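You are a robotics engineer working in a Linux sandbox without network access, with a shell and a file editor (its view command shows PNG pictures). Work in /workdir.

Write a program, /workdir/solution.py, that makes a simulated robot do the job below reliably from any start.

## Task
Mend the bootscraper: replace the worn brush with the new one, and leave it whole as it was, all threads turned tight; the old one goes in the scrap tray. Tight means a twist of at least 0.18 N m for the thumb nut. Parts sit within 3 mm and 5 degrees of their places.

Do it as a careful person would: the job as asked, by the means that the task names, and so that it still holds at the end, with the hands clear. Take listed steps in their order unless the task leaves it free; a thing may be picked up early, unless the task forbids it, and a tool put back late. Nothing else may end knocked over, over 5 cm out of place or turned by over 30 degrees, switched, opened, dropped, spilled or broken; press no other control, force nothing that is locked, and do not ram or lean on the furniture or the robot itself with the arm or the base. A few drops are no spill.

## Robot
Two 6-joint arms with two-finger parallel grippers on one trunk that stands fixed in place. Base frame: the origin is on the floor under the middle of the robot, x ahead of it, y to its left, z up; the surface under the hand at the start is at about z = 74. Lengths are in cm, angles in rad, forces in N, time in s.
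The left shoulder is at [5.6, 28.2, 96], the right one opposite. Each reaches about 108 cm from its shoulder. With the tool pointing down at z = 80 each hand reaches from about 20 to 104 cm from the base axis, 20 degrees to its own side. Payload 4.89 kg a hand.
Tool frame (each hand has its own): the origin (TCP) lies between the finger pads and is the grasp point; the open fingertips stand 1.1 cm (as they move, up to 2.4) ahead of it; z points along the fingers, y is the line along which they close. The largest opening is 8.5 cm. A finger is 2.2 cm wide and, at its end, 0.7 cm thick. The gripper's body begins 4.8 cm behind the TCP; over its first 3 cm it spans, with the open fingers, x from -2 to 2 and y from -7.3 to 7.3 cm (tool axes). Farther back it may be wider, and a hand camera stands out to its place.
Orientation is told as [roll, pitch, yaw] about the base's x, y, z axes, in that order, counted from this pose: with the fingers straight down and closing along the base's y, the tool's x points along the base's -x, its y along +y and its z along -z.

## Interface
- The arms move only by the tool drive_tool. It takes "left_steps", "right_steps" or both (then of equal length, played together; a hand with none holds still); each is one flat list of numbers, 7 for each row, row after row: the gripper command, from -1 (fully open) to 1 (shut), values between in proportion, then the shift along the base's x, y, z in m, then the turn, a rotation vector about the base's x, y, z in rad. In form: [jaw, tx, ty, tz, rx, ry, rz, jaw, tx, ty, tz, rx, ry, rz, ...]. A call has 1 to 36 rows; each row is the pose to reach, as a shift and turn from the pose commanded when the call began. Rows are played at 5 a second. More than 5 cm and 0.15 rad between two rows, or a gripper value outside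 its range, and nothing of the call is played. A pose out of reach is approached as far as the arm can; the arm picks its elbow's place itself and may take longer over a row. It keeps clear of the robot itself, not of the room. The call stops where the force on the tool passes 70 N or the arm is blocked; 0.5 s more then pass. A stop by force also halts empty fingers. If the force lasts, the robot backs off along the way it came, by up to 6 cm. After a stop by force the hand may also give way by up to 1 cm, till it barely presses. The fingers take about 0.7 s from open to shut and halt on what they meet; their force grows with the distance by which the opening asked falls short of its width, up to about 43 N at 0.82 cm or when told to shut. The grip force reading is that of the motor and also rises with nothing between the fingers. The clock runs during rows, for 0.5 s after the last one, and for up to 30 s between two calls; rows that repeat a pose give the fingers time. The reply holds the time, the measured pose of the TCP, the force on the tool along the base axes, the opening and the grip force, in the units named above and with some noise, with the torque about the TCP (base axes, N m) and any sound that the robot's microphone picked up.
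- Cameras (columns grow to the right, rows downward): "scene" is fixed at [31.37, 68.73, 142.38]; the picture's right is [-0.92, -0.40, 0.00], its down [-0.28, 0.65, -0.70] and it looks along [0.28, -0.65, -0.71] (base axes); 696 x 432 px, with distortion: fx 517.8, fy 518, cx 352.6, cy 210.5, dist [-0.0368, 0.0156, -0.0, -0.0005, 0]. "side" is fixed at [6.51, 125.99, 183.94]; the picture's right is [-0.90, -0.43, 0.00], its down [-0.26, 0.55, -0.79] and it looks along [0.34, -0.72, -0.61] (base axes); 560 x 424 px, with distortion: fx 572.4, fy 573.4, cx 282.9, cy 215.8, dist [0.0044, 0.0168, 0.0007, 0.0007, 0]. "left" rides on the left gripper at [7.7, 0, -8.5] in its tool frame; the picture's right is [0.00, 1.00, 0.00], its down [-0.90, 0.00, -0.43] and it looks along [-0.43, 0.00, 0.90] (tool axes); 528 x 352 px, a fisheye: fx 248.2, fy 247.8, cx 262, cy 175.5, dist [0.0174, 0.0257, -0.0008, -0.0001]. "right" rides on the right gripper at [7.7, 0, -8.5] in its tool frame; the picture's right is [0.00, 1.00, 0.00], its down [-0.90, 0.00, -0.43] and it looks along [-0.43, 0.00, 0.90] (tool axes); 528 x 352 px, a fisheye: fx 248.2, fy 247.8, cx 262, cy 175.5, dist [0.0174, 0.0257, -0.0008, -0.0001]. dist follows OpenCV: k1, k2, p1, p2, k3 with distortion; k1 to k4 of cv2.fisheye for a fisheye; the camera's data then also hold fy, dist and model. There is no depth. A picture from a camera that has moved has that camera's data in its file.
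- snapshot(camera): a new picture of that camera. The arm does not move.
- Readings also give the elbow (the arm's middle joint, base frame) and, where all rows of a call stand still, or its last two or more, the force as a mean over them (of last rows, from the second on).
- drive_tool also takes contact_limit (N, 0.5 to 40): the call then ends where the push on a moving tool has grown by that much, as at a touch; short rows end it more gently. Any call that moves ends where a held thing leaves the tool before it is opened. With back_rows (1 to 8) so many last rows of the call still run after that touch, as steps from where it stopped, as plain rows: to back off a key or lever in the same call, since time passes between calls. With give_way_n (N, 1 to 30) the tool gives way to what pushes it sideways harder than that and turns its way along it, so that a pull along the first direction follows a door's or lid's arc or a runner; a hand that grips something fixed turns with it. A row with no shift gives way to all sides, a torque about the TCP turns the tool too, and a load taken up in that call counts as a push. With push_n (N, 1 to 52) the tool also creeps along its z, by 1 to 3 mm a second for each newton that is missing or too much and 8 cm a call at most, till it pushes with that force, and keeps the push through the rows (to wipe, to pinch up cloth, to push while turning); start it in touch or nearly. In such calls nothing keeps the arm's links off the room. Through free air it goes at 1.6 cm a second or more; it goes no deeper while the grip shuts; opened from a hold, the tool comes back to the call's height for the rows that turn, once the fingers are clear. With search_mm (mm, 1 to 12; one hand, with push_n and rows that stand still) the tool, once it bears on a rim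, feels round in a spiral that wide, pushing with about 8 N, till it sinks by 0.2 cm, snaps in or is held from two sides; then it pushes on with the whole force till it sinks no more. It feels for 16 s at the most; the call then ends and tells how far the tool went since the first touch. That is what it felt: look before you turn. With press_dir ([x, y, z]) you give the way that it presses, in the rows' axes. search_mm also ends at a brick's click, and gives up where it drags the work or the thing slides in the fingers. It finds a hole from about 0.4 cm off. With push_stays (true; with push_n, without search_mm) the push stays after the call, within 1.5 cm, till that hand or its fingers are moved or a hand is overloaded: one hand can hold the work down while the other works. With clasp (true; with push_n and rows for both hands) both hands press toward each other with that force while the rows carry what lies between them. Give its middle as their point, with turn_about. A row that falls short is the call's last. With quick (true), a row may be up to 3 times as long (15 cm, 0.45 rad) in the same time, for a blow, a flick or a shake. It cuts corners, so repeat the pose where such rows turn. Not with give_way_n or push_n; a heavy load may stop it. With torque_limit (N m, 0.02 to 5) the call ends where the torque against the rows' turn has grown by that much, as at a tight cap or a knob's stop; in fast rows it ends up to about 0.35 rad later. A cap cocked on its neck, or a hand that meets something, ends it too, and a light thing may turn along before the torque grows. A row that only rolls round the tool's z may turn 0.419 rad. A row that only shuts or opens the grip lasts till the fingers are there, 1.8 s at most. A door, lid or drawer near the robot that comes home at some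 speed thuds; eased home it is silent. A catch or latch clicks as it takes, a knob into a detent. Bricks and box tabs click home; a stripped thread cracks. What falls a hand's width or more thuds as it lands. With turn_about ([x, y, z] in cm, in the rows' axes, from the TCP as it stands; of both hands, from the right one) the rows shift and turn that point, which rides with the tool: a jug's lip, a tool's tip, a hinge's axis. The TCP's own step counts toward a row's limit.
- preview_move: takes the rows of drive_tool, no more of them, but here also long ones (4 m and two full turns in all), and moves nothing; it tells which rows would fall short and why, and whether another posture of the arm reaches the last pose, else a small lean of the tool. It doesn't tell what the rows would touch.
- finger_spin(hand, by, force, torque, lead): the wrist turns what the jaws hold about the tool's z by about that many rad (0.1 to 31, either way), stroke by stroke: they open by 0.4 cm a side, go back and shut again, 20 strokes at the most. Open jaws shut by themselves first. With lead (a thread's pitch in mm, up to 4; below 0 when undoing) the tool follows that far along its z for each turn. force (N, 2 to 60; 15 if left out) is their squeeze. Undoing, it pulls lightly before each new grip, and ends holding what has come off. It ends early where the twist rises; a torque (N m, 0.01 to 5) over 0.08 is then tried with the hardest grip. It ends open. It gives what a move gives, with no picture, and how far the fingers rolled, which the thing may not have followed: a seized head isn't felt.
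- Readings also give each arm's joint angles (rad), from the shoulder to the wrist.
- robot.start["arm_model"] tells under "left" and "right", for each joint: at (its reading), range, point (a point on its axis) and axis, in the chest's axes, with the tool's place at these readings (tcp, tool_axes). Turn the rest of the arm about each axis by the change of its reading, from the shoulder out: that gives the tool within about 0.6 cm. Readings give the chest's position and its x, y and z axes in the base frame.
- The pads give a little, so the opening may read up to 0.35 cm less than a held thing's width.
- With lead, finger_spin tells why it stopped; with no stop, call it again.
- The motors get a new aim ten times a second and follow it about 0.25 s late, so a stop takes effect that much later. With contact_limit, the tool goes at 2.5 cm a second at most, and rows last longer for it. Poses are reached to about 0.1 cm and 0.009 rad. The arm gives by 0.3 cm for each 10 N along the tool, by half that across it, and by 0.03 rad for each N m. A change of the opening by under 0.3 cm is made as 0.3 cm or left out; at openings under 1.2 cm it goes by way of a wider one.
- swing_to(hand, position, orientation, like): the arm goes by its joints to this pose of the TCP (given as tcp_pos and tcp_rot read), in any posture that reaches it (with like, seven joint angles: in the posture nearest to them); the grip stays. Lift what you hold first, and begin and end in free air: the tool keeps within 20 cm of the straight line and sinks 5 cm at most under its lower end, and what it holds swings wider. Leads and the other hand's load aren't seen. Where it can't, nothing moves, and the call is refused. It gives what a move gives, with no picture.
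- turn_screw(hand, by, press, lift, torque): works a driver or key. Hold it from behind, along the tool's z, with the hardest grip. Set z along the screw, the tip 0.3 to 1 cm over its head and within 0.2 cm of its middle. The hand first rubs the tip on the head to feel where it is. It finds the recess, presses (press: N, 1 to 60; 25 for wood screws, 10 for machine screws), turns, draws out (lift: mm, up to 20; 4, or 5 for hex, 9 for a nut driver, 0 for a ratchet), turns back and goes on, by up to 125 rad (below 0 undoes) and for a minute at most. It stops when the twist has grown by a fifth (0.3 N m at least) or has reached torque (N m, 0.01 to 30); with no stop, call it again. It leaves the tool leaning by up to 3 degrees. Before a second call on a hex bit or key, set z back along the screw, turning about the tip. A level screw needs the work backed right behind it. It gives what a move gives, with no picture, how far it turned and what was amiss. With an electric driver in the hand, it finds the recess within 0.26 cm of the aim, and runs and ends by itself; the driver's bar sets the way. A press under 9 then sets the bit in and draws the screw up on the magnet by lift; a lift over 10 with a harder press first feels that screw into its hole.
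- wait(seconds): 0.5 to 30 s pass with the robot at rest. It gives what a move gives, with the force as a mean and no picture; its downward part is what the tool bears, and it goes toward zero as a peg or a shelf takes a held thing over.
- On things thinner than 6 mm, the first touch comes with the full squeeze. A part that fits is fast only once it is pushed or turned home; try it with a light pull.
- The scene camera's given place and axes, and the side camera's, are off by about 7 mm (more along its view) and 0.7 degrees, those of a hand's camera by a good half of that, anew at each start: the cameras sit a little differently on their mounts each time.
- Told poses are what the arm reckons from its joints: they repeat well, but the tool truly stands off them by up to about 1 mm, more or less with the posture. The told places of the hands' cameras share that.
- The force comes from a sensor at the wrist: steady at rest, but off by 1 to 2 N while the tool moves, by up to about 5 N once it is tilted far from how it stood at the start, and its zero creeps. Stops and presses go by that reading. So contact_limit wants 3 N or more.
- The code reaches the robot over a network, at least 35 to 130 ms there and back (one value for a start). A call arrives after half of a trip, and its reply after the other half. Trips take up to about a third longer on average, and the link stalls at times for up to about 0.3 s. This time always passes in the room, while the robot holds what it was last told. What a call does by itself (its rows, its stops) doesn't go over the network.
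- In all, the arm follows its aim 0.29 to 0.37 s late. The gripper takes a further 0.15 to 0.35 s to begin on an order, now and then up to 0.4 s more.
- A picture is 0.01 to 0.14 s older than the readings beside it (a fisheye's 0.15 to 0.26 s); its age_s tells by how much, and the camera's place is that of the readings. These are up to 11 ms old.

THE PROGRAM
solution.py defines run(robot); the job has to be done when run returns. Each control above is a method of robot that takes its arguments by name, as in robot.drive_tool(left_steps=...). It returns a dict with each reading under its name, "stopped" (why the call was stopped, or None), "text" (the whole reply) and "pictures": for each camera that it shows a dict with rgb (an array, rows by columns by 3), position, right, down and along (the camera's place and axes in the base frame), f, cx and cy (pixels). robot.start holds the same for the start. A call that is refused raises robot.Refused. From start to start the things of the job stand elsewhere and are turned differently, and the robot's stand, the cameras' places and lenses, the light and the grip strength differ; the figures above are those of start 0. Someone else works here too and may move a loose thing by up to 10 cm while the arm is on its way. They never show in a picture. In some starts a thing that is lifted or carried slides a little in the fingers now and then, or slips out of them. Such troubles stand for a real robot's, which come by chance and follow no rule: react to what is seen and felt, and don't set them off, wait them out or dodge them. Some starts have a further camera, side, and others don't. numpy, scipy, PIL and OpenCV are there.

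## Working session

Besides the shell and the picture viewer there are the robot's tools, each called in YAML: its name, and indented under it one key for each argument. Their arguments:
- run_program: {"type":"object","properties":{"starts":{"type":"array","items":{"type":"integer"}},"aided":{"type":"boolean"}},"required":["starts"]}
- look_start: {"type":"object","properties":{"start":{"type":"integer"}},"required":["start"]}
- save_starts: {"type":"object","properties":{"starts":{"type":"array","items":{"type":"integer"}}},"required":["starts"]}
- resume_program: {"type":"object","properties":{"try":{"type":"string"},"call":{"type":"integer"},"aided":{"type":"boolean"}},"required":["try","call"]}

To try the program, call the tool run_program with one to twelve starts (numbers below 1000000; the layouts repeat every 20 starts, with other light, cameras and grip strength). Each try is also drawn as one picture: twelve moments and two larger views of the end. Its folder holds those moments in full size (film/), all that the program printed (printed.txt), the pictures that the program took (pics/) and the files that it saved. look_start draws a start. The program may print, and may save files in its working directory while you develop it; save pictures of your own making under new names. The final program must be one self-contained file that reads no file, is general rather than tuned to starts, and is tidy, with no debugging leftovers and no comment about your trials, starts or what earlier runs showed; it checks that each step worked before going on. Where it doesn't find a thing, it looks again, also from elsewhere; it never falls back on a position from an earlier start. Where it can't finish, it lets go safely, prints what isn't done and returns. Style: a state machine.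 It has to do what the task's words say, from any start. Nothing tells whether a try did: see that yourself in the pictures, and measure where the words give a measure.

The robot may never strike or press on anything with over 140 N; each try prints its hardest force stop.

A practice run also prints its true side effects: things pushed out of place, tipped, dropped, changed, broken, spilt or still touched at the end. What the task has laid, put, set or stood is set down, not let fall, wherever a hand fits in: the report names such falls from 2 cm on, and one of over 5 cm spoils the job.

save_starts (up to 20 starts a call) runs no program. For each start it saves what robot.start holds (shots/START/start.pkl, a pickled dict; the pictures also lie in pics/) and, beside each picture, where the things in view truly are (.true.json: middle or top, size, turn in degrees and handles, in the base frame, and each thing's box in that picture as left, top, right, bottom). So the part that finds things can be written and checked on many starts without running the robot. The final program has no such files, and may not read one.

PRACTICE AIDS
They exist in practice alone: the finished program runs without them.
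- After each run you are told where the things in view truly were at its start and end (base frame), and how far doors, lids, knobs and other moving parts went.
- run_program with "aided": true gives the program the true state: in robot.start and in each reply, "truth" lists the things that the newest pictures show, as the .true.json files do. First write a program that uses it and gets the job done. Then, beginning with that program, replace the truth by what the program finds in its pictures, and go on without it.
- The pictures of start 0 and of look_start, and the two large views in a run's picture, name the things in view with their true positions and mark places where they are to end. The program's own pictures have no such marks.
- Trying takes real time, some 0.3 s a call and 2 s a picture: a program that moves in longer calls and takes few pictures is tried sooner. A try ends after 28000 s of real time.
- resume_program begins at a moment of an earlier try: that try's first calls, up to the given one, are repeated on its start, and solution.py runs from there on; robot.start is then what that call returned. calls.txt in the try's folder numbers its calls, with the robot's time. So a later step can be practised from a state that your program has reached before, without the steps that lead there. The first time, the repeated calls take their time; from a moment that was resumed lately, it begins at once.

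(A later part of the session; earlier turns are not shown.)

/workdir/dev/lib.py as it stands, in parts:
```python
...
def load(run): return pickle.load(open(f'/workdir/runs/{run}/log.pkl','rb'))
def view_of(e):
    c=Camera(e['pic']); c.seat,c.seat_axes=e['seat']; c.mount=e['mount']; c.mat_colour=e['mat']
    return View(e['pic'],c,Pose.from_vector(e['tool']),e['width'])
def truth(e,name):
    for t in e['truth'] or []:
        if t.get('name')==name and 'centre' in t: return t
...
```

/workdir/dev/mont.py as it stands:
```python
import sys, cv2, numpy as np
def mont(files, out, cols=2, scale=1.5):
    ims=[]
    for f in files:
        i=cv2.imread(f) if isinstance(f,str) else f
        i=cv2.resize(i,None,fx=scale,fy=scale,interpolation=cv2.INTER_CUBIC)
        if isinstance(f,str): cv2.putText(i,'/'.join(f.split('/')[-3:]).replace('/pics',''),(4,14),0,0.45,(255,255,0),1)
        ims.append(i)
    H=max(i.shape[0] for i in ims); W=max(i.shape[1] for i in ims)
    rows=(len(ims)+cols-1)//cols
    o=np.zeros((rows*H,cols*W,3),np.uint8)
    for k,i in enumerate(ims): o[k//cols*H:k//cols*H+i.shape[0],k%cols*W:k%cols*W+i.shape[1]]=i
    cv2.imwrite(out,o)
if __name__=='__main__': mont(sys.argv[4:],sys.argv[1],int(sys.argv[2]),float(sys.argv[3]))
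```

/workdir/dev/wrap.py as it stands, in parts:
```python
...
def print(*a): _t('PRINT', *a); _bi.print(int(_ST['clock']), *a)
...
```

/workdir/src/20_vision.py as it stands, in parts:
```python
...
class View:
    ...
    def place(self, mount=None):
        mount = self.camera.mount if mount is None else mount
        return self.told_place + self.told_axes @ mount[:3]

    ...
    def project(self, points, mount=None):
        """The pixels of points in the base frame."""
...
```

```bash
cd /workdir && sed -n 330,620p src/40_task.py
```

```text
        found = fit([view], thing.outline, thing.pose, FLAT, boxes=wall_boxes(self.frame))
        return found.share < 0.6 or apart(found.pose.origin, thing.pose.origin) > 0.5

    def track_frame(self, arm, view):
        if self.has_moved(self.scraper, view):
            self.locate_frame(arm)

    def along_frame(self, yaw):
        """A lookout from which both ends of the board show."""
        return Pose(self.frame.origin + 1.7 * heading(yaw), yaw)

    def locate_frame(self, arm):
        self.find(arm, self.scraper)
        view = arm.look_at(self.along_frame(self.inward_yaw(arm)), CLOSE_Z)
        self.scraper.pose = self.measure_flat(self.scraper, view, self.frame, arm) or self.frame

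    def calibrate(self, arm):
        """Fit the camera's mount and the scraper's pose together, to views from all sides."""
        self.find(arm, self.scraper)
        inward = self.inward_yaw(arm)
        across = Pose(self.frame.origin, inward + np.pi / 2).facing(self.handy_yaw(arm))
        views = [arm.look_at(self.along_frame(inward + np.pi), CLOSE_Z),
                 arm.look_at(across @ Pose([6, 9, 0]), CLOSE_Z),
                 arm.look_at(across @ Pose([6, 0, 0]), LOOK_Z + 4),
                 arm.look_at(across @ Pose([6, -9, 0]), CLOSE_Z),
                 arm.look_at(self.along_frame(inward), CLOSE_Z)]
        found = fit(views, BOARD_OUTLINE, self.frame, FLAT, spans=(1.2, 0.7, 0.35, 0.15, 0.08),
                    boxes=wall_boxes(self.frame), calibrate=True)
        if found.share < 0.85:
            raise Setback("the views of the scraper don't agree")
        self.scraper.pose, arm.camera.mount = found.pose, found.mount

    # Judging where things are

    def nut_on_stud(self):
        return apart(self.nut.pose.origin, (self.frame @ NUT_SEAT).origin) < 0.7

    def in_tray(self, brush):
        """Within the rim, there is nothing but the tray's floor to lie on."""
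        spread = np.abs(self.tray.pose.to_own(brush.levelled().to_base(UNDERSIDE))).max(0)
        return spread[0] < TRAY_LENGTH / 2 - 0.2 and spread[1] < TRAY_WIDTH / 2 - 0.2

    def is_seated(self, brush):
        seat = self.frame @ SEAT
        return np.all(np.abs(seat.to_own(brush.facing(seat.yaw).to_base(HOLES)) - HOLES) < (0.4, 0.4, 0.6))

    def over_pegs(self, points, margin):
        """Which of the points lie over the stud or the pin."""
        u, v, _ = self.frame.to_own(points).T
        return np.hypot(np.abs(u) - HOLE_AT, v) < HOLE_RADIUS + margin

    def hits(self, points, margin, with_brush=False):
        """Whether any of the points lies in the scraper or the tray's rim, or within the margin beside them."""
        u, v, z = self.frame.to_own(points).T
        hit = self.over_pegs(points, margin) & (z < np.where(u > 0, STUD_HEIGHT, PIN_HEIGHT))
        u, v = np.abs(u) - margin, np.abs(v)
        hit |= (u < BOARD_LENGTH / 2) & (v < BOARD_WIDTH / 2 + margin) & (z < -0.3)
        hit |= (u < WALL_END) & (v > WALL_INSIDE - margin) & (v < WALL_OUTSIDE + margin) & (z < WALL_HEIGHT)
        if with_brush:
            top = np.where(u < BRISTLE_END, BRUSH_BACK + BRISTLE_HEIGHT, BRUSH_BACK - 0.3)
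            hit |= (u < BRUSH_LENGTH / 2) & (v < BRUSH_WIDTH / 2 + margin) & (z < top)
        if self.tray.pose is not None:
            u, v, z = self.tray.pose.to_own(points).T
            outside = np.maximum(np.abs(u) - TRAY_LENGTH / 2, np.abs(v) - TRAY_WIDTH / 2)
            hit |= (outside > -0.3 - margin) & (outside < margin) & (z < -0.3)
        return bool(hit.any())

    def first_free_grip(self, arm, tools, opening, with_brush=False):
        """The first of these poses at which the hand can come down and shut without touching anything."""
        hand = np.vstack([hand_points(opening), hand_points(opening - 1.5)])
        for margin in (0.3, 0.0):
            for tool in tools:
                if arm.reaches(tool.raised(4)) and not self.hits(tool.to_base(hand), margin, with_brush):
                    return tool
        raise Setback("there is no room for a grip")

    # Handling the brushes

    def pick_brush(self, arm, brush):
        """Grip a brush by one end and lift it; off the pegs in stages, since its far end may catch there."""
        tool = self.straddle_brush(arm, brush)
        self.note_hold(tool, brush)
        arm.grip(BRUSH_WIDTH * abs(np.cos(self.lean)) + BRUSH_BACK * abs(np.sin(self.lean)))
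        lift = max(CARRY_Z - BRUSH_BACK - brush.pose.to_base(UNDERSIDE)[:, 2].min(), 1.0)
        droops = []
        for height in np.linspace(0, lift, 4) if self.over_pegs(brush.pose.to_base(HOLES), 0.1).any() else [lift]:
            arm.move(tool @ Pose(height / tool.axes[2, 2] * UP), step=0.4, limit=8)
            self.see_held_brush(arm, brush)
            droops.append(self.hold.pitch)
            if droops[-1] - droops[0] > 0.045:
                raise Setback(f"the {brush.name} tipped in the fingers")

    def straddle_brush(self, arm, brush):
        """Put the open fingers round one end of a brush, leaning with it if it lies steeply. Gives the hand's pose."""
        lying, toppled = brush.pose.facing(self.handy_yaw(arm)), on_its_side(brush.pose)
        opening = BRUSH_OPENING - toppled * (BRUSH_WIDTH - BRUSH_BACK - 0.6)

        def upper_face(pose):
            return pose @ flank(pose) if toppled else unrolled(pose)

        grips = [upper_face(way) @ hold.inverse for hold in BRUSH_HOLDS for way in (lying, lying.reversed())]
        tools = [Pose(grip.origin, grip.yaw, grip.pitch - np.clip(grip.pitch, -slant, slant), grip.roll)
                 for slant in (0.1, 0.25) for grip in grips]
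        tool = self.first_free_grip(arm, tools, opening)
        arm.travel(tool @ Pose(4 * UP), opening)
        view, lying = arm.look(), lying.facing(tool.yaw)
        if toppled:
            seen = fit_flank(view, [lying], ALIGNED, 0.65)
        else:
            seen = fit_end(view, [view.along_sight(unrolled(lying) @ NEAR_HOLE @ Pose([shift, 0, 0]), rise)
                                  for rise in (0, -0.8, 0.8, -2.0) for shift in (0, -0.4, 0.4)], ALIGNED)
        if seen is None:
            raise Setback(f"the {brush.name} isn't where it was")
        brush.pose = seen if toppled else seen @ FAR_HOLE
        grip = upper_face(brush.pose) @ upper_face(lying).inverse @ tool
        tool = Pose(grip.origin, grip.yaw, tool.pitch, tool.roll)
        arm.move(tool @ Pose(3 * UP), tool, step=0.4, limit=5)
        return tool

    def note_hold(self, tool, brush):
        in_hand = tool.inverse @ brush.pose
        self.hold, self.lean = unrolled(in_hand), in_hand.roll

    def see_held_brush(self, arm, brush):
        """Measure how the brush lies in the hand; the flat pads keep it straight, but it may slide or droop."""
        view = arm.look()
        hold = Pose([self.hold.origin[0], 0, self.hold.origin[2]], 0, self.hold.pitch)
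        brush.pose = view.tool @ hold @ leaning(self.lean)
        if on_its_side(leaning(self.lean)):
            return view     # edge on, too little of it shows to measure
        end = fit_end(view, [view.tool @ Pose([shift, 0, drop], 0, droop) @ hold @ NEAR_HOLE
                             for shift, drop in ((0, 0), (0, -0.5), (0.4, 0), (-0.4, 0))
                             for droop in (0, 0.12, 0.25, -0.12)], HELD)
        if end is None:
            raise Setback(f"the {brush.name} doesn't show in the fingers")
        brush.pose = end @ FAR_HOLE
        self.note_hold(view.tool, brush)
        if abs(self.hold.pitch) > 0.3:
            raise Setback(f"the {brush.name} droops too far")
        return view

    def plan_route(self, arm, start, goal):
        """Level poses of the held brush from start to goal: low and between the walls, if there is a way."""
        def through(*poses):
            tips = [arm.unwound(pose @ FAR_END) for pose in poses]
            return [tip @ FAR_END.inverse for tip in path_through(tips, 1.0, 0.05)]

        def is_free(path, margin):
            tools = [pose @ self.hold.inverse for pose in path]
            points = [pose.to_base(UNDERSIDE) for pose in path]
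            return all(map(arm.reaches, tools)) and not self.hits(np.vstack(points), margin)

        start, goal = start.levelled(CARRY_Z), goal.levelled(CARRY_Z)
        mouth = Pose(at_height(self.frame.origin, CARRY_Z), self.inward_yaw(arm)) @ Pose([-WALL_END, 0, 0])
        gates = [[mouth @ Pose([-4, 0, 0], angle) @ FAR_END.inverse, mouth @ Pose([4, 0, 0]) @ FAR_END.inverse]
                 for angle in (0, 0.4, -0.4, 0.8, -0.8)]
        paths = sorted((through(start, *way, goal) for way in ([], *gates, *(gate[::-1] for gate in gates))), key=len)
        for margin in (1.2, 0.6, 0.0):
            for path in paths:
                if is_free(path, margin):
                    return [start, *path]
        return through(start, start.levelled(OVER_WALLS_Z), goal.levelled(OVER_WALLS_Z), goal)

    def carry_brush(self, arm, brush, goal):
        """Bring the held brush over the goal, levelling it after each leg of the way. Gives the last view."""
        path, done, stops = self.plan_route(arm, unrolled(brush.pose), goal), 0, 0
        while stops < 4:
            leg = path[done:done + 14]
            try:
                stopped = arm.feel_way(*(pose @ self.hold.inverse for pose in leg), step=2.0, limit=6)
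            finally:
                brush.pose = arm.pose @ self.hold
            view = self.see_held_brush(arm, brush)
            if stopped:
                nearest = np.argmin([np.linalg.norm((pose @ NEAR_HOLE).origin - arm.pose.origin) for pose in leg])
                done, stops = max(done + nearest - 5, 0), stops + 1
            elif done + len(leg) < len(path):
                done += len(leg) - 1
            else:
                return view
        raise Setback(f"the {brush.name} meets something on its way")

    def bring_over(self, arm, brush, target, place):
        """Carry the held brush over its place on the scraper or in the tray, wherever that is by then."""
        for _ in range(3):
            view = self.carry_brush(arm, brush, target.pose @ place)
            if not self.has_moved(target, view):
                return
            pose = target.measure(target, view, search([view], target.patterns[0], target.pose.origin, 12)[0], arm)
            if pose is None:
                break
            target.pose = pose.facing(target.pose.yaw)
        raise Setback(f"the {target.name} isn't where it was")

    def thread_on_stud(self, arm):
        """Lower the held brush until the stud is in its hole. Gives the seat, as it was felt."""
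        for nudge in np.vstack([[0, 0], [0, 0], ring(0.15, 6), ring(0.3, 8)]):
            seat = self.frame @ SEAT @ Pose([*nudge, 0])
            arm.true_up(seat.raised(STUD_HEIGHT + 0.5) @ self.hold.inverse)
            if not arm.feel_way(seat.raised(PIN_HEIGHT + 0.4) @ self.hold.inverse, step=0.15, limit=4):
                return seat
            arm.move(arm.aim.raised(1.0), step=0.5)
            self.see_held_brush(arm, self.new)
        raise Setback("the stud didn't go into the hole")

    def set_down(self, arm, thing, place):
        """Lower the held thing to its place, and let go once it bears there."""
        thing.pose, tool = place, place @ self.hold.inverse
        arm.move(tool.raised(min(arm.aim.origin[2] - tool.origin[2], 2.0)), step=0.4, limit=5)
        if not arm.feel_way(tool.raised(-0.9), step=0.12, limit=4):
            raise Setback(f"nothing bears the {thing.name} where it should")
        arm.open(arm.opening + 1.5)

    # Handling the nut

    def see_nut(self, guess):
        """The nut's pose, from close by."""
        view = self.fitter.look()
        pose, _ = search([view], NUT_PATTERN, guess.origin, 1.5, [guess.yaw], 0.1)
        guesses = [view.along_sight(start.levelled(), rise) for start in (guess, pose) for rise in (0, 0.7, -0.7)]
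        found = best_fit(view, NUT_OUTLINE, [guess, guess.raised(0.7), guess.raised(-0.5), *guesses], UPRIGHT,
                         spans=(0.35, 0.15, 0.06))
        if found.share < 0.65:
            raise Setback("the nut isn't where it should be")
        self.nut.pose = found.pose
        return found.pose

    def straddle_nut(self):
        """Put the open fingers round the nut; off its middle only where it lies close to something."""
        arm = self.fitter
        turns = sorted(np.arange(-12, 12) * np.pi / 12, key=abs)
        tools = [Pose(self.nut.pose.origin, self.inward_yaw(arm) + angle) @ Pose([shift, 0, 0]) @ NUT_HOLD.inverse
                 for shift in (0, 0.6, -0.6) for angle in turns]
        tool = self.first_free_grip(arm, tools, NUT_OPENING, with_brush=True)
        self.hold = Pose(tool.to_own(self.nut.pose.origin))
        arm.travel(tool.raised(3), NUT_OPENING)
        resting = self.nut.pose.origin[2]
        seen = self.see_nut(self.nut.pose)
        if 0 < resting - seen.origin[2] < 0.6:
            seen = seen.levelled(resting)
        tool = Pose(seen.origin, tool.yaw) @ self.hold.inverse
        arm.move(tool.raised(2), tool, step=0.3, limit=5)

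    def carry_nut(self, goal):
        """Lift the held nut and bring it over the goal, measuring how it lies in the fingers."""
        arm, goal = self.fitter, goal.levelled(CARRY_Z)

        def see_hold():
            self.hold = Pose(arm.pose.to_own(self.see_nut(arm.pose @ self.hold).origin))

        try:
            arm.move(arm.aim.levelled(CARRY_Z - self.hold.origin[2]), step=0.5, limit=12)
            see_hold()
            start, end = arm.aim.levelled(CARRY_Z - self.hold.origin[2]), arm.unwound(goal @ self.hold.inverse)
            hand = [tool.to_base(hand_points(2 * NUT_RADIUS)) for tool in path_through([start, end], 1.0)]
            over = [start.levelled(TRAVEL_Z), end.levelled(TRAVEL_Z)] if self.hits(np.vstack(hand), 0.3, True) else []
            arm.move(start, *over, end, step=1.0, limit=6)
            see_hold()
            arm.move(goal @ self.hold.inverse, step=0.5)
        finally:
            self.nut.pose = (arm.pose @ self.hold).levelled()

    def bears_twist(self, arm):
        """Grip the nut and turn it on slowly. Tells whether the twist stopped the hand."""
        arm.grip(2 * NUT_RADIUS)
        stop = arm.drive(path_through([arm.aim, arm.aim @ Pose([0, 0, 0], -0.3)], 1.0, 0.015), torque_limit=PROOF_TWIST)
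        arm.open(NUT_OPENING)
        return "torque" in (stop or "")


def run(robot):
    Job(robot).run()
```

```bash
cd /workdir; cat dev/lib.py; cat dev/wrap.py; cat dev/inject2.py; cat dev/mkresume.py; cat tr.sh; cat dev/shw.py
```

```text
import sys,glob,time,pickle; sys.path.insert(0,'/workdir/dev')
from mont import mont
for f in sorted(glob.glob("/workdir/src/*.py"))[:int(__import__("os").environ.get("N",9))]: exec(compile(open(f).read(),f,'exec'))
np.set_printoptions(precision=2,suppress=True,linewidth=200)
Pose.__repr__=lambda p:'[%.2f %.2f %.2f | %.1f %.1f %.2f]' % (*p.origin, *np.degrees([p.roll, p.pitch, p.yaw]))
def load(run): return pickle.load(open(f'/workdir/runs/{run}/log.pkl','rb'))
def view_of(e):
    c=Camera(e['pic']); c.seat,c.seat_axes=e['seat']; c.mount=e['mount']; c.mat_colour=e['mat']
    return View(e['pic'],c,Pose.from_vector(e['tool']),e['width'])
def truth(e,name):
    for t in e['truth'] or []:
        if t.get('name')==name and 'centre' in t: return t
def tpose(t):
    dz={'scraper frame':2.0,'new brush':1.6,'worn brush':1.6,'thumb nut':1.6,'scrap tray':2.6}[t['name']]
    return Pose([*t['centre'][:2],t['foot_top_z'][0]+dz],np.radians(t['yaw']))
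def err(p,t):
    q=tpose(t); return np.r_[p.origin-q.origin,np.degrees(wrap(2*(p.yaw-q.yaw))/2)]
def draw(v,outline=None,pose=None,sc=2,more=()):
    im=cv2.resize((v.rgb*(0.6+0.4*v.clear[...,None]))[...,::-1].astype(np.uint8),None,fx=sc,fy=sc,interpolation=cv2.INTER_CUBIC)
    for (o,p),col in zip(([(outline,pose)] if outline is not None else [])+list(more),[(255,255,0),(255,0,255),(0,255,0)]):
        for x,y in v.project(p.to_base(o[:,:3])):
            if abs(x)<2000 and abs(y)<2000: cv2.circle(im,(int((x+.5)*sc),int((y+.5)*sc)),1,col,-1)
    return im


# ---- dev tracing
import pickle as _pk, traceback as _tb, builtins as _bi, time as _time
_T = open('trace.txt', 'w'); _LOG = []; _ST = {'clock': 0, 'truth': {}, 'job': None}
np.set_printoptions(precision=2, suppress=True, linewidth=250)
def _t(*a): _bi.print('%6.1f' % _ST['clock'], *a, file=_T, flush=True)
def print(*a): _t('PRINT', *a); _bi.print(int(_ST['clock']), *a)
def _p(p): return '[%.2f %.2f %.2f | %.1f %.1f %.2f]' % (*p.origin, *np.degrees([p.roll, p.pitch, p.yaw]))
Pose.__repr__ = _p
class _Robot:
    def __init__(s, r): s.r = r; s.start = r.start; s.Refused = r.Refused; s.n = 0
    def __getattr__(s, k):
        f = getattr(s.r, k)
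        def g(**kw):
            s.n += 1
            rep = f(**kw); _ST['clock'] = rep.get('clock', _ST['clock'])
            h = kw.get('hand') or ('left' if 'left_steps' in kw else 'right')
            if k in ('drive_tool', 'finger_spin'):
                o = ' '.join('%s%s' % (a[:2], b) for a, b in kw.items() if not a.endswith(('steps', 'hand')))
                _t(' #%d' % s.n, k[:5], h[0], len(kw.get(h + '_steps', ())) // 7, o or '', rep[h + '_tcp_pos'], rep[h + '_tcp_rot'], 'F', rep[h + '_force'], 'M', rep[h + '_moment'], 'w', rep[h + '_gripper_width'], rep[h + '_finger_force'], (rep['stopped'] or '').replace('the force on the tool changed by as much as was asked','TOUCH').split('; the commanded')[0][:110], {a: b for a, b in rep.items() if not a.startswith(('left', 'right', 'chest')) and a not in ('text', 'stopped', 'clock', 'truth', 'pictures')} or '')
            if k == 'snapshot':
                for t in rep.get('truth', []):
                    if 'centre' in t:
                        v = (t['centre'], t['yaw'], t.get('tilt'))
                        if _ST['truth'].get(t['name']) != v: _t('     TRUTH', t['name'], *v)
                        _ST['truth'][t['name']] = v
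                _ST['last_truth'] = rep.get('truth')
            return rep
        return g
_look = Arm.look
def _look2(s):
    v = _look(s); _LOG.append(dict(cam=s.name, pic=v.picture, tool=v.tool.vector, width=s.opening, mount=s.camera.mount.copy(), seat=(s.camera.seat, s.camera.seat_axes), mat=s.camera.mat_colour, clock=_ST['clock'], truth=_ST.get('last_truth'), frame=_ST['job'].frame.vector, state=_ST.get('state')))
    _t('  look', len(_LOG) - 1, s.name, v.tool); return v
Arm.look = _look2
_fit = fit; _bf = best_fit; _ST['q'] = 0
def _name(o): return [x for x, y in globals().items() if y is o and x.endswith('OUTLINE')]
def fit(views, outline, guess, *a, **k):
    r = _fit(views, outline, guess, *a, **k); _ST['nf'] = _ST.get('nf', 0) + 1
    if not _ST['q']: _t('    fit', *_name(outline), '%.2f' % r.share, r.pose, 'moved', guess.inverse @ r.pose, '' if r.mount is None else r.mount * [1, 1, 1, 1e3, 1e3, 1e3])
    return r
def best_fit(view, outline, guesses, *a, **k):
    _ST['q'] = 1; _ST['nf'] = 0; r = _bf(view, outline, guesses, *a, **k); _ST['q'] = 0
    _LOG[-1].setdefault('fits', []).append((_name(outline)[0], r.share, r.pose.vector, [g.vector for g in guesses], a[0]))
    _t('    best', *_name(outline), '%.2f' % r.share, 'n%d' % _ST['nf'], r.pose, 'moved', guesses[0].inverse @ r.pose); return r
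_search = search
def search(views, pattern, *a, **k):
    r = _search(views, pattern, *a, **k)
    _t('    search', *[x for x, y in globals().items() if (y is pattern and x.endswith('PATTERN')) or (x.endswith('PATTERNS') and any(p is pattern for p in y.values()))], '%.2f' % r[1], r[0]); return r
def _wrap(name):
    f = getattr(Job, name)
    def g(s, *a, **k):
        if not a and name in _STATES: _ST['state'] = name
        if 'see_' not in name: _t('>>' if name in _STATES else '>', name, *[getattr(x, 'name', x) for x in a if not isinstance(x, (View, list))])
        r = f(s, *a, **k)
        if 'held' in name or 'carry_nut' in name: _t('  hold', s.hold)
        return r
    g.__name__ = name; setattr(Job, name, g)
import inspect as _in
_STATES = [n for n, f in vars(Job).items() if callable(f) and not n.startswith('_') and len(_in.signature(f).parameters) == 1 and n not in ('run', 'nut_on_stud', 'straddle_nut')]
for _n, _f in list(vars(Job).items()):
    if _n in _STATES or _n.startswith(('find', 'locate', 'carry', 'pick', 'set_down', 'thread', 'straddle', 'bears_', 'see_held', 'calibrate')): _wrap(_n)
def run(robot):
    try:
        _ST['job'] = Job(_Robot(robot)); _ST['job'].run()
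    except Exception:
        _t(_tb.format_exc()); raise
    finally:
        _pk.dump(_LOG, open('log.pkl', 'wb'))


# ---- dev: drop each brush once, near the pegs
_INJ = {}
_drive0 = Arm.drive
def _drive1(s, poses, **o):
    if 'rng' not in _INJ:
        _INJ['rng'] = rng = np.random.default_rng(int(np.asarray(s.robot.start['pictures']['scene']['rgb']).sum()) + _SEED)
        _INJ['plan'] = {k: rng.uniform(*r) for k, r in _PLAN.items()}
        _t('PLAN', _INJ['plan'])
    st = _ST.get('state'); d = _INJ['plan'].get(st); job = _ST['job']
    if s.load is None or d is None or 'push_n' in o or 'torque_limit' in o: return _drive0(s, poses, **o)
    peg = job.frame.to_base([-11.5 if st == 'scrap_worn_brush' else 11.5, 0, 0])
    if 'nut' in st:
        near = [(apart((p @ job.hold).origin, peg) > d) == (st == 'lay_nut_aside') and (p @ job.hold).origin[2] > 81.5 for p in poses]
    else:
        near = [apart((p @ job.hold).origin, peg) < d for p in poses]
    if not any(near): return _drive0(s, poses, **o)
    del _INJ['plan'][st]
    _drive0(s, poses[:near.index(True) + 1], **o)
    load, s.load, s.jaw = s.load, None, 1 - 2 * (s.load + 0.6) / FULL_OPENING
    _drive0(s, [s.aim] * 2); s.jaw = 1.0; _drive0(s, [s.aim] * 3)
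    print('INJECTED', st, (job.frame.inverse @ s.pose @ job.hold))
    s.load = load
    return s.take_readings(s.readings, s.aim)
Arm.drive = _drive1
_SEED = 0
_PLAN = {'scrap_worn_brush': (1.0, 9.5), 'fit_new_brush': (1.5, 13)}
# python3 dev/mkresume.py RUN CLOCK STATE  -> dev/resume.py (append after wrap.py)
import sys,pickle,re,numpy as np
run,clock,state=sys.argv[1],float(sys.argv[2]),sys.argv[3]
L=pickle.load(open(f'/workdir/runs/{run}/log.pkl','rb'))
am=pickle.load(open('/workdir/shots/0/start.pkl','rb'))['arm_model']
cams={}; frame=None; poses={}
for e in L:
    if e['clock']>clock: break
    cams[e['cam']]=dict(mount=e['mount'].tolist(),seat=[np.asarray(x).tolist() for x in e['seat']],mat=e['mat'].tolist()); frame=e['frame'].tolist()
    for t in e['truth'] or []:
        if 'centre' in t: poses[t['name']]=(t['centre'],t['yaw'])
    for f in e.get('fits',[]):
        if f[0]=='TRAY_OUTLINE' and f[1]>0.7: poses['scrap tray']=(f[2][:3].tolist(),float(np.degrees(f[2][5])))
        if f[0]=='NUT_OUTLINE' and f[1]>0.7: poses['thumb nut']=(f[2][:3].tolist(),0.0)
open('/workdir/dev/resume.py','w').write(f'''

_R = {dict(cams=cams,frame=frame,poses=poses,state=state,am={k:dict(point=np.asarray(v['point']).tolist()) for k,v in am.items()})!r}
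_init0 = Job.__init__
def _init1(s, robot):
    st = dict(robot.wait(seconds=0.5)); st['arm_model'] = _R['am']
    st['pictures'] = {{k: robot.snapshot(camera=k)['pictures'][k] for k in ('left', 'right')}}
    robot.start = st
    _init0(s, robot)
    for arm in (s.fitter, s.remover):
        c = _R['cams'][arm.name]; arm.camera.mount = np.array(c['mount']); arm.camera.seat, arm.camera.seat_axes = map(np.array, c['seat']); arm.camera.mat_colour = np.array(c['mat'])
        arm.home = Pose([62, 26 * arm.side, 104])
    s.scraper.pose = Pose.from_vector(_R['frame'])
    for th, n in ((s.tray, 'scrap tray'), (s.worn, 'worn brush'), (s.new, 'new brush'), (s.nut, 'thumb nut')):
        if n in _R['poses']: c, y = _R['poses'][n]; th.pose = Pose([c[0], c[1], th.z], np.radians(y))
    if s.worn.pose is None: s.worn.pose = s.frame @ SEAT
    if _R['state'] != 'look_at_worn_brush': s.to_do.pop(s.worn)
    s.survey = getattr(s, _R['state'])
    if _STOP: setattr(s, _STOP, lambda: None)
Job.__init__ = _init1
_STOP = {(sys.argv[4] if len(sys.argv)>4 else '')!r}
''')
#!/bin/bash
# tr.sh run t0 t1 : compact trace
awk -v a=$2 -v b=$3 '$1+0>=a && $1+0<=b' runs/$1/trace.txt | sed -E "s/ M \[[^]]*\]//; s/ \{'stopped.*//; s/stopped in row/row/; s/ \((left|right) hand\)//; s/, / /g; s/_OUTLINE//; s/_PATTERN//; s/ +/ /g" | cut -c1-${4:-170}
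from lib import *
ims=[]
for a in sys.argv[2:]:
    run,ii=a.split(':'); L=load(run)
    for i in ii.split(','):
        im=np.asarray(L[int(i)]['pic']['rgb'])[...,::-1].astype(np.uint8).copy(); im=cv2.resize(im,None,fx=1.4,fy=1.4,interpolation=cv2.INTER_CUBIC); cv2.putText(im,'%s %s'%(run,i),(4,14),0,.5,(0,255,0),1); ims.append(im)
mont(ims,'/workdir/v/a.png',int(sys.argv[1]),1)
```

```bash
cd /workdir && ./tr.sh 027_start132 615 700 200 | head -70; ls runs | tail -40
```

```text
 615.0 #263 drive r 8 [52.67 -20.73 99.04] [0.0 -0.002 1.77] F [-0.3 -0.1 -0.4] w 8.52 0.0 
 616.1 look 70 right [52.68 -20.72 99.02 | 0.0 0.0 101.41]
 616.1 search NUT 0.99 [51.91 -17.02 78.20 | 0.0 0.0 88.84]
 616.1 best NUT 1.00 n1 [51.88 -16.82 78.20 | -0.0 0.0 78.47] moved [0.21 0.03 -0.00 | -0.0 0.0 -10.37]
 616.1 fit BOARD 0.92 [58.29 -4.52 76.60 | 0.0 0.0 -91.19] moved [0.03 0.03 -0.00 | -0.0 0.0 -0.04] 
 616.1 > straddle_nut
 618.5 #266 drive r 4 [51.84 -16.81 89.51] [-0.004 0.0 1.55] F [-0.5 0.3 0.0] w 4.24 0.0 
 622.3 #267 drive r 9 co6 [51.91 -16.81 82.22] [-0.004 0.0 1.55] F [-0.4 0.1 0.0] w 4.24 0.2 
 623.4 look 71 right [51.91 -16.81 82.22 | -0.2 0.0 88.81]
 623.4 search NUT 0.96 [51.78 -16.92 78.20 | 0.0 0.0 78.47]
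 623.4 best NUT 1.00 n1 [51.88 -16.65 78.07 | -0.3 0.2 78.47] moved [0.16 0.03 -0.13 | -0.3 0.2 -0.00]
 626.6 #270 drive r 12 co5 [51.89 -16.66 79.23] [-0.004 0.0 1.55] F [-0.5 0.3 -0.3] w 4.24 0.0 
 626.6 >> start_nut
 628.5 #271 drive r 3 [51.9 -16.66 79.23] [-0.004 0.0 1.55] F [-0.3 0.3 -0.1] w 2.64 33.4 
 628.5 > carry_nut [58.03 -15.98 79.80 | -0.0 -0.0 88.84]
 631.0 #272 drive r 9 co12 [51.86 -16.67 82.88] [-0.004 0.0 1.55] F [0.0 0.3 -1.1] w 2.64 33.8 
 632.1 TRUTH thumb nut [51.9 -16.8 81.1] 40.0 0
 632.1 look 72 right [51.86 -16.67 82.87 | -0.2 0.0 88.81]
 632.1 search NUT 0.70 [51.36 -17.27 81.88 | 0.0 0.0 88.81]
 632.1 best NUT 0.83 n9 [51.85 -16.75 81.86 | -0.1 -0.1 88.81] moved [-0.08 0.01 -0.02 | 0.2 -0.1 0.00]
 634.8 #275 drive r 9 co6 [55.92 -16.17 82.91] [-0.002 0.0 1.55] F [-0.7 -0.6 0.2] w 0.0 25.9 row 6: the held thing left the tool
 634.8 PRINT start_nut: the right hand lost what it held
 636.5 #276 drive r 3 [55.94 -16.19 82.91] [-0.002 0.0 1.55] F [-0.7 -0.4 0.1] w 1.48 0.2 
 636.5 >> look_at_nut_to_fit
 636.5 > find right nut
 638.0 #277 drive r 4 [55.89 -16.22 89.53] [-0.002 0.0 1.55] F [-0.3 -0.4 -0.5] w 1.48 0.0 
 639.5 #278 drive r 4 [55.8 -20.25 99.03] [0.0 0.005 1.55] F [0.0 0.2 -0.6] w 8.52 0.1 
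 640.6 TRUTH thumb nut [52.8 -17.4 78.0] 122.0 90
 640.6 look 73 right [55.80 -20.24 99.03 | 0.0 0.3 88.81]
 640.6 search NUT 0.93 [52.91 -17.45 78.20 | 0.0 0.0 88.84]
 641.8 #281 drive r 2 [52.82 -21.45 99.03] [0.002 -0.002 1.55] F [0.0 -0.3 -0.4] w 8.52 0.1 
 642.9 look 74 right [52.82 -21.45 99.01 | 0.2 -0.1 88.81]
 642.9 search NUT 0.91 [52.91 -17.45 78.20 | 0.0 0.0 88.84]
 642.9 best NUT 0.53 n7 [52.45 -17.57 78.20 | 0.0 -0.0 97.34] moved [-0.13 0.45 0.00 | 0.0 -0.0 8.50]
 644.4 #284 drive r 2 [55.79 -20.22 98.94] [0.003 -0.002 1.55] F [-0.6 0.2 -0.3] w 8.52 0.1 
 645.5 look 75 right [55.79 -20.24 98.96 | 0.2 -0.1 88.81]
 645.5 search NUT 0.91 [52.71 -17.45 78.20 | 0.0 0.0 88.84]
 646.7 #287 drive r 2 [52.67 -21.45 99.0] [0.002 -0.002 1.55] F [-0.3 0.2 -0.2] w 8.52 0.1 
 647.7 look 76 right [52.62 -21.47 98.96 | 0.2 -0.1 88.81]
 647.7 search NUT 0.89 [52.71 -17.45 78.20 | 0.0 0.0 88.84]
 647.7 best NUT 0.52 n7 [52.56 -17.60 78.20 | 0.0 -0.0 89.19] moved [-0.15 0.15 0.00 | 0.0 -0.0 0.34]
 651.9 #290 drive r 15 [51.89 -16.16 105.99] [-0.007 0.0 -0.024] F [-0.2 -0.1 -0.8] w 8.52 0.1 
 652.9 look 77 right [51.89 -16.17 106.00 | -0.4 0.0 -1.32]
 652.9 search NUT 0.83 [41.91 -39.25 78.20 | 0.0 0.0 88.84]
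 656.8 #293 drive r 15 [41.8 -43.2 99.04] [0.0 -0.002 1.548] F [0.2 -0.1 -0.2] w 8.52 0.1 
 657.8 look 78 right [41.81 -43.19 99.03 | 0.0 -0.1 88.69]
 657.8 search NUT 0.15 [33.91 -45.45 78.20 | 0.0 0.0 88.84]
 661.4 #296 drive r 14 [51.01 -30.01 105.95] [0.002 0.002 0.002] F [-0.4 -0.3 -0.6] w 8.52 0.1 
 662.5 look 79 right [51.01 -30.02 105.97 | 0.0 0.1 0.11]
 662.5 search NUT 0.78 [36.20 -48.00 78.20 | 0.0 0.0 88.84]
 666.1 #299 drive r 14 [36.14 -51.98 98.99] [0.002 0.0 1.552] F [0.1 0.2 0.1] w 8.52 0.1 
 667.2 look 80 right [36.15 -51.97 98.99 | 0.1 0.0 88.81]
 667.2 search NUT 0.60 [28.20 -56.00 78.20 | 0.0 0.0 88.84]
 670.8 #302 drive r 14 [71.02 -29.97 106.0] [-0.002 0.006 -0.002] F [-0.7 0.2 -0.3] w 8.52 0.1 
 671.9 look 81 right [71.01 -30.00 106.01 | -0.1 0.2 -0.00]
 671.9 search NUT 0.56 [89.00 -13.80 78.20 | 0.0 0.0 88.84]
 674.7 #305 drive r 9 [70.96 0.06 106.02] [0.0 0.0 0.0] F [0.0 -0.2 -0.1] w 8.52 0.2 
 675.7 look 82 right [70.97 0.03 106.04 | 0.0 0.0 0.00]
 675.7 search NUT 0.79 [55.40 12.80 78.20 | 0.0 0.0 88.84]
 679.3 #308 drive r 14 [55.3 8.82 99.02] [-0.005 0.002 1.551] F [-0.3 -0.2 0.0] w 8.52 0.1 
 680.4 look 83 right [55.31 8.81 99.02 | -0.2 0.1 88.87]
 680.4 search NUT 0.84 [50.00 12.60 78.20 | 0.0 0.0 88.84]
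 680.4 best NUT 0.48 n7 [49.80 13.48 76.20 | 0.0 0.0 88.74] moved [0.10 -0.15 0.00 | 0.0 0.0 -0.11]
 684.3 #311 drive r 14 [50.98 0.06 106.0] [0.0 -0.004 0.002] F [-0.3 0.1 -0.5] w 8.52 0.1 
 685.4 look 84 right [50.98 0.06 105.99 | 0.0 -0.2 0.23]
 685.4 search NUT 0.90 [52.60 -17.40 78.20 | 0.0 0.0 88.84]
 689.0 #314 drive r 14 [52.55 -21.46 98.99] [0.002 0.0 1.552] F [0.1 0.3 -0.1] w 8.52 0.1 
 690.1 look 85 right [52.55 -21.45 99.00 | 0.0 0.0 88.81]
 690.1 search NUT 0.92 [52.80 -17.40 78.20 | 0.0 0.0 88.84]
 690.1 best NUT 0.55 n7 [52.58 -17.36 78.20 | -0.0 0.0 73.76] moved [0.04 0.22 -0.00 | -0.0 0.0 -15.09]
018_start110
018_start111
019_start100
019_start101
019_start104
019_start105
019_start106
019_start108
019_start109
019_start111
020_start102
020_start103
020_start108
021_start112
021_start113
021_start114
021_start115
021_start116
021_start117
021_start118
021_start119
021_start120
021_start121
021_start122
021_start123
022_start115
023_start115
024_start115
025_start108
026_start100
027_start124
027_start125
027_start126
027_start127
027_start128
027_start129
027_start130
027_start131
027_start132
027_start133
```

```bash
cd /workdir/dev && python3 shw.py 2 027_start132:72,73,74,76
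```

```text
(no output)
```

View /workdir/v/a.png

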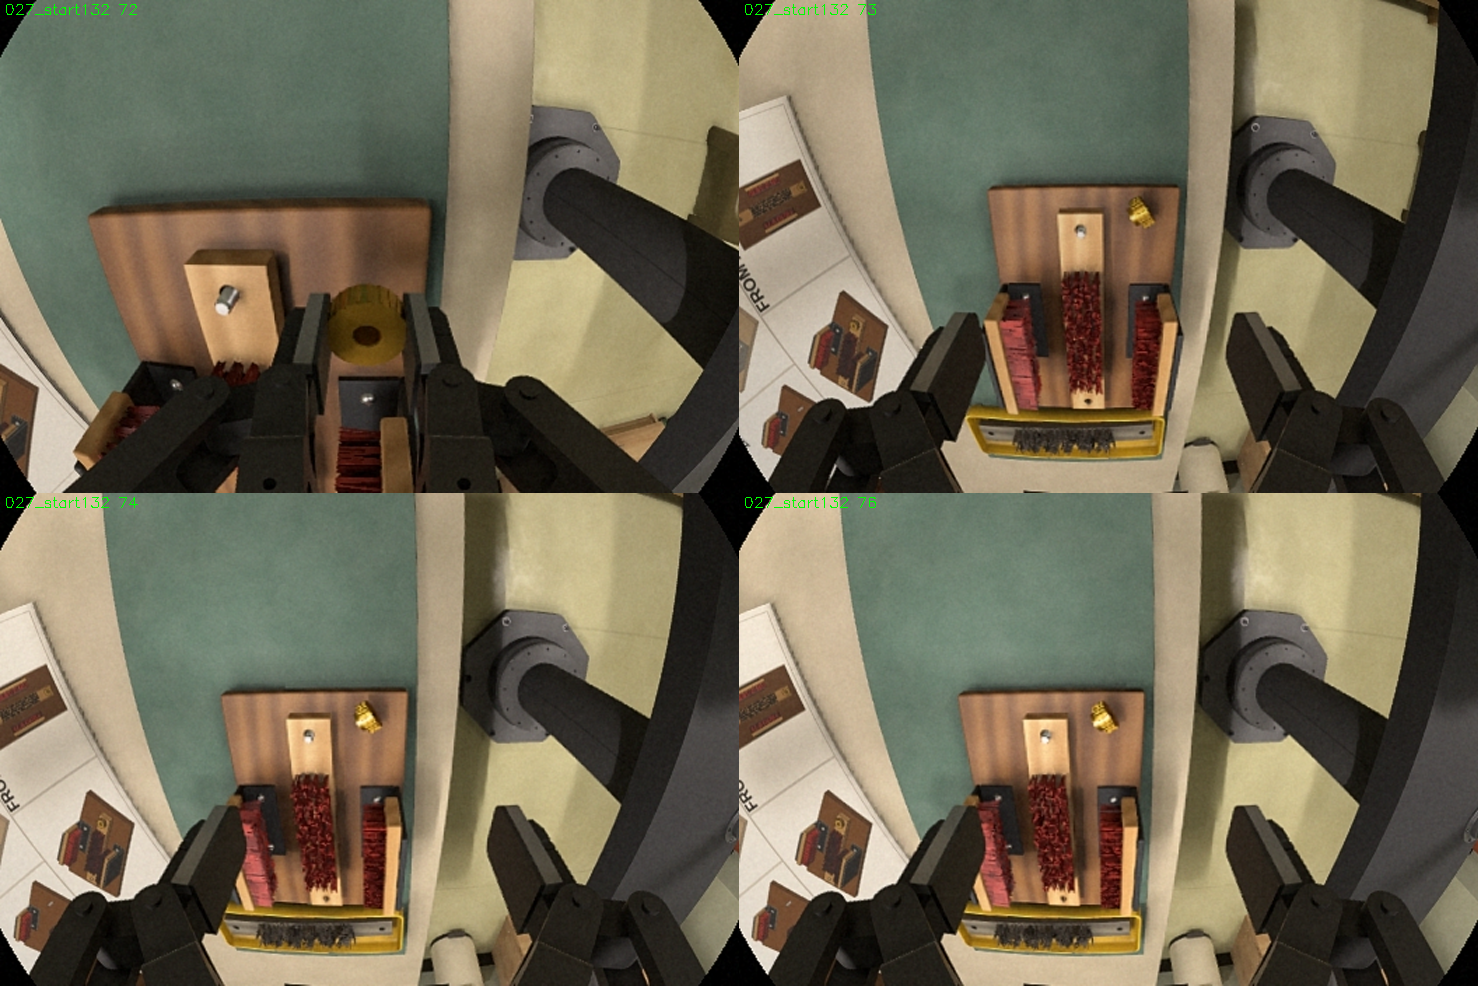

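```bash
cd /workdir/dev && cat > nz.py <<'E'
from lib import *
ims=[]
for a in sys.argv[1:]:
    run,ii=a.split(':'); L=load(run)
    for i in ii.split(','):
        e=L[int(i)]; v=view_of(e); t=truth(e,'thumb nut')
        if t is None: print('no nut',a,i); continue
        c=np.array(t['centre']); x,y=v.project(c); r=int(2.6*v.picture['f']/np.linalg.norm(v.place()-c))
        im=cv2.getRectSubPix(np.asarray(e['pic']['rgb'])[...,::-1].astype(np.uint8),(2*r,2*r),(float(x),float(y)))
        im=cv2.resize(im,(360,360),interpolation=cv2.INTER_CUBIC); cv2.putText(im,'%s %s'%(run,i),(4,14),0,.5,(0,255,0),1); cv2.putText(im,'%s %s %s'%(t['centre'],t['yaw'],t.get('tilt')),(4,350),0,.5,(0,255,0),1); ims.append(im)
mont(ims,'/workdir/v/a.png',4,1)
E
python3 - <<'E'
from lib import *
for run in ('017_start44','017_start42','017_start47','027_start132'):
    L=load(run); last=None
    for i,e in enumerate(L):
        t=truth(e,'thumb nut')
        if t and t.get('tilt',0)>5: print(run,i,round(e['clock']),e['cam'],e['tool'][:3],t['centre'],t['yaw'],t.get('tilt'),e['state']) if (last is None or i-last<400) and i%1==0 and (last:=last or i) and i-last<7 else None
print(truth(load('027_start132')[73],'thumb nut'))
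E
```

```text
017_start44 76 643 right [ 61.26 -16.25  99.  ] [60.0, -10.4, 78.0] -82.0 90 look_at_nut_to_fit
017_start44 77 646 right [ 61.26 -16.25  99.  ] [60.0, -10.4, 78.0] -82.0 90 look_at_nut_to_fit
017_start44 78 651 right [ 56.58 -12.98 106.04] [60.0, -10.4, 78.0] -82.0 90 look_at_nut_to_fit
017_start44 79 656 right [ 60.61 -14.46  99.02] [60.0, -10.4, 78.0] -82.0 90 look_at_nut_to_fit
017_start44 80 662 right [ 50.98 -30.   105.97] [60.0, -10.4, 78.0] -82.0 90 look_at_nut_to_fit
017_start44 81 667 right [ 60.63 -14.33  99.01] [60.0, -10.4, 78.0] -82.0 90 look_at_nut_to_fit
017_start44 82 675 right [ 59.66 -10.36  82.25] [60.0, -10.4, 78.0] -82.0 90 look_at_nut_to_fit
017_start42 16 292 right [ 54.09 -18.39  99.05] [57.3, -20.8, 79.4] -44.0 52 look_at_nut_to_remove
017_start42 17 298 right [ 57.12 -25.28  99.06] [57.3, -20.8, 79.4] -44.0 52 look_at_nut_to_remove
017_start42 18 304 right [ 54.16 -18.46  99.02] [57.3, -20.8, 79.4] -44.0 52 look_at_nut_to_remove
017_start42 19 309 right [ 57.19 -25.26  99.01] [57.3, -20.8, 79.4] -44.0 52 look_at_nut_to_remove
017_start42 20 313 right [ 55.52 -23.86 105.99] [57.3, -20.8, 79.4] -44.0 52 look_at_nut_to_remove
017_start42 21 316 right [ 56.94 -24.67  98.99] [57.3, -20.8, 79.4] -44.0 52 look_at_nut_to_remove
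017_start42 22 321 right [ 51.   -30.03 106.  ] [57.3, -20.8, 79.4] -44.0 52 look_at_nut_to_remove
017_start47 125 973 right [ 54.68 -21.91  99.  ] [51.6, -17.9, 77.4] -173.0 180 look_at_nut_to_fit
017_start47 126 976 right [ 51.8  -22.27  99.01] [51.6, -17.9, 77.4] -173.0 180 look_at_nut_to_fit
017_start47 127 983 right [ 51.66 -18.07  82.24] [51.6, -17.9, 77.4] -173.0 180 look_at_nut_to_fit
017_start47 128 991 right [ 52.68 -21.65  98.99] [51.6, -17.9, 77.4] -173.0 180 look_at_nut_to_fit
017_start47 129 998 right [ 51.73 -18.07  82.22] [51.6, -17.9, 77.4] -173.0 180 look_at_nut_to_fit
017_start47 130 1007 right [ 52.79 -21.59  99.  ] [51.6, -17.9, 77.4] -173.0 180 look_at_nut_to_fit
017_start47 131 1010 right [ 51.53 -22.17  98.99] [51.6, -17.9, 77.4] -173.0 180 look_at_nut_to_fit
027_start132 73 641 right [ 55.8  -20.24  99.03] [52.8, -17.4, 78.0] 122.0 90 look_at_nut_to_fit
027_start132 74 643 right [ 52.82 -21.45  99.01] [52.8, -17.4, 78.0] 122.0 90 look_at_nut_to_fit
027_start132 75 646 right [ 55.79 -20.24  98.96] [52.8, -17.4, 78.0] 122.0 90 look_at_nut_to_fit
027_start132 76 648 right [ 52.62 -21.47  98.96] [52.8, -17.4, 78.0] 122.0 90 look_at_nut_to_fit
027_start132 77 653 right [ 51.89 -16.17 106.  ] [52.8, -17.4, 78.0] 122.0 90 look_at_nut_to_fit
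027_start132 78 658 right [ 41.81 -43.19  99.03] [52.8, -17.4, 78.0] 122.0 90 look_at_nut_to_fit
027_start132 79 662 right [ 51.01 -30.02 105.97] [52.8, -17.4, 78.0] 122.0 90 look_at_nut_to_fit
{'name': 'thumb nut', 'centre': [52.8, -17.4, 78.0], 'size': [2.7, 2.7, 1.6], 'yaw': 122.0, 'tilt': 90, 'foot_top_z': [76.2, 79.8]}
```

```bash
cd /workdir/dev && python3 nz.py 017_start44:76,78,79,82 017_start42:16,17,18,20 017_start47:125,126,127,129 027_start132:71,73,74,77
```

```text
(no output)
```

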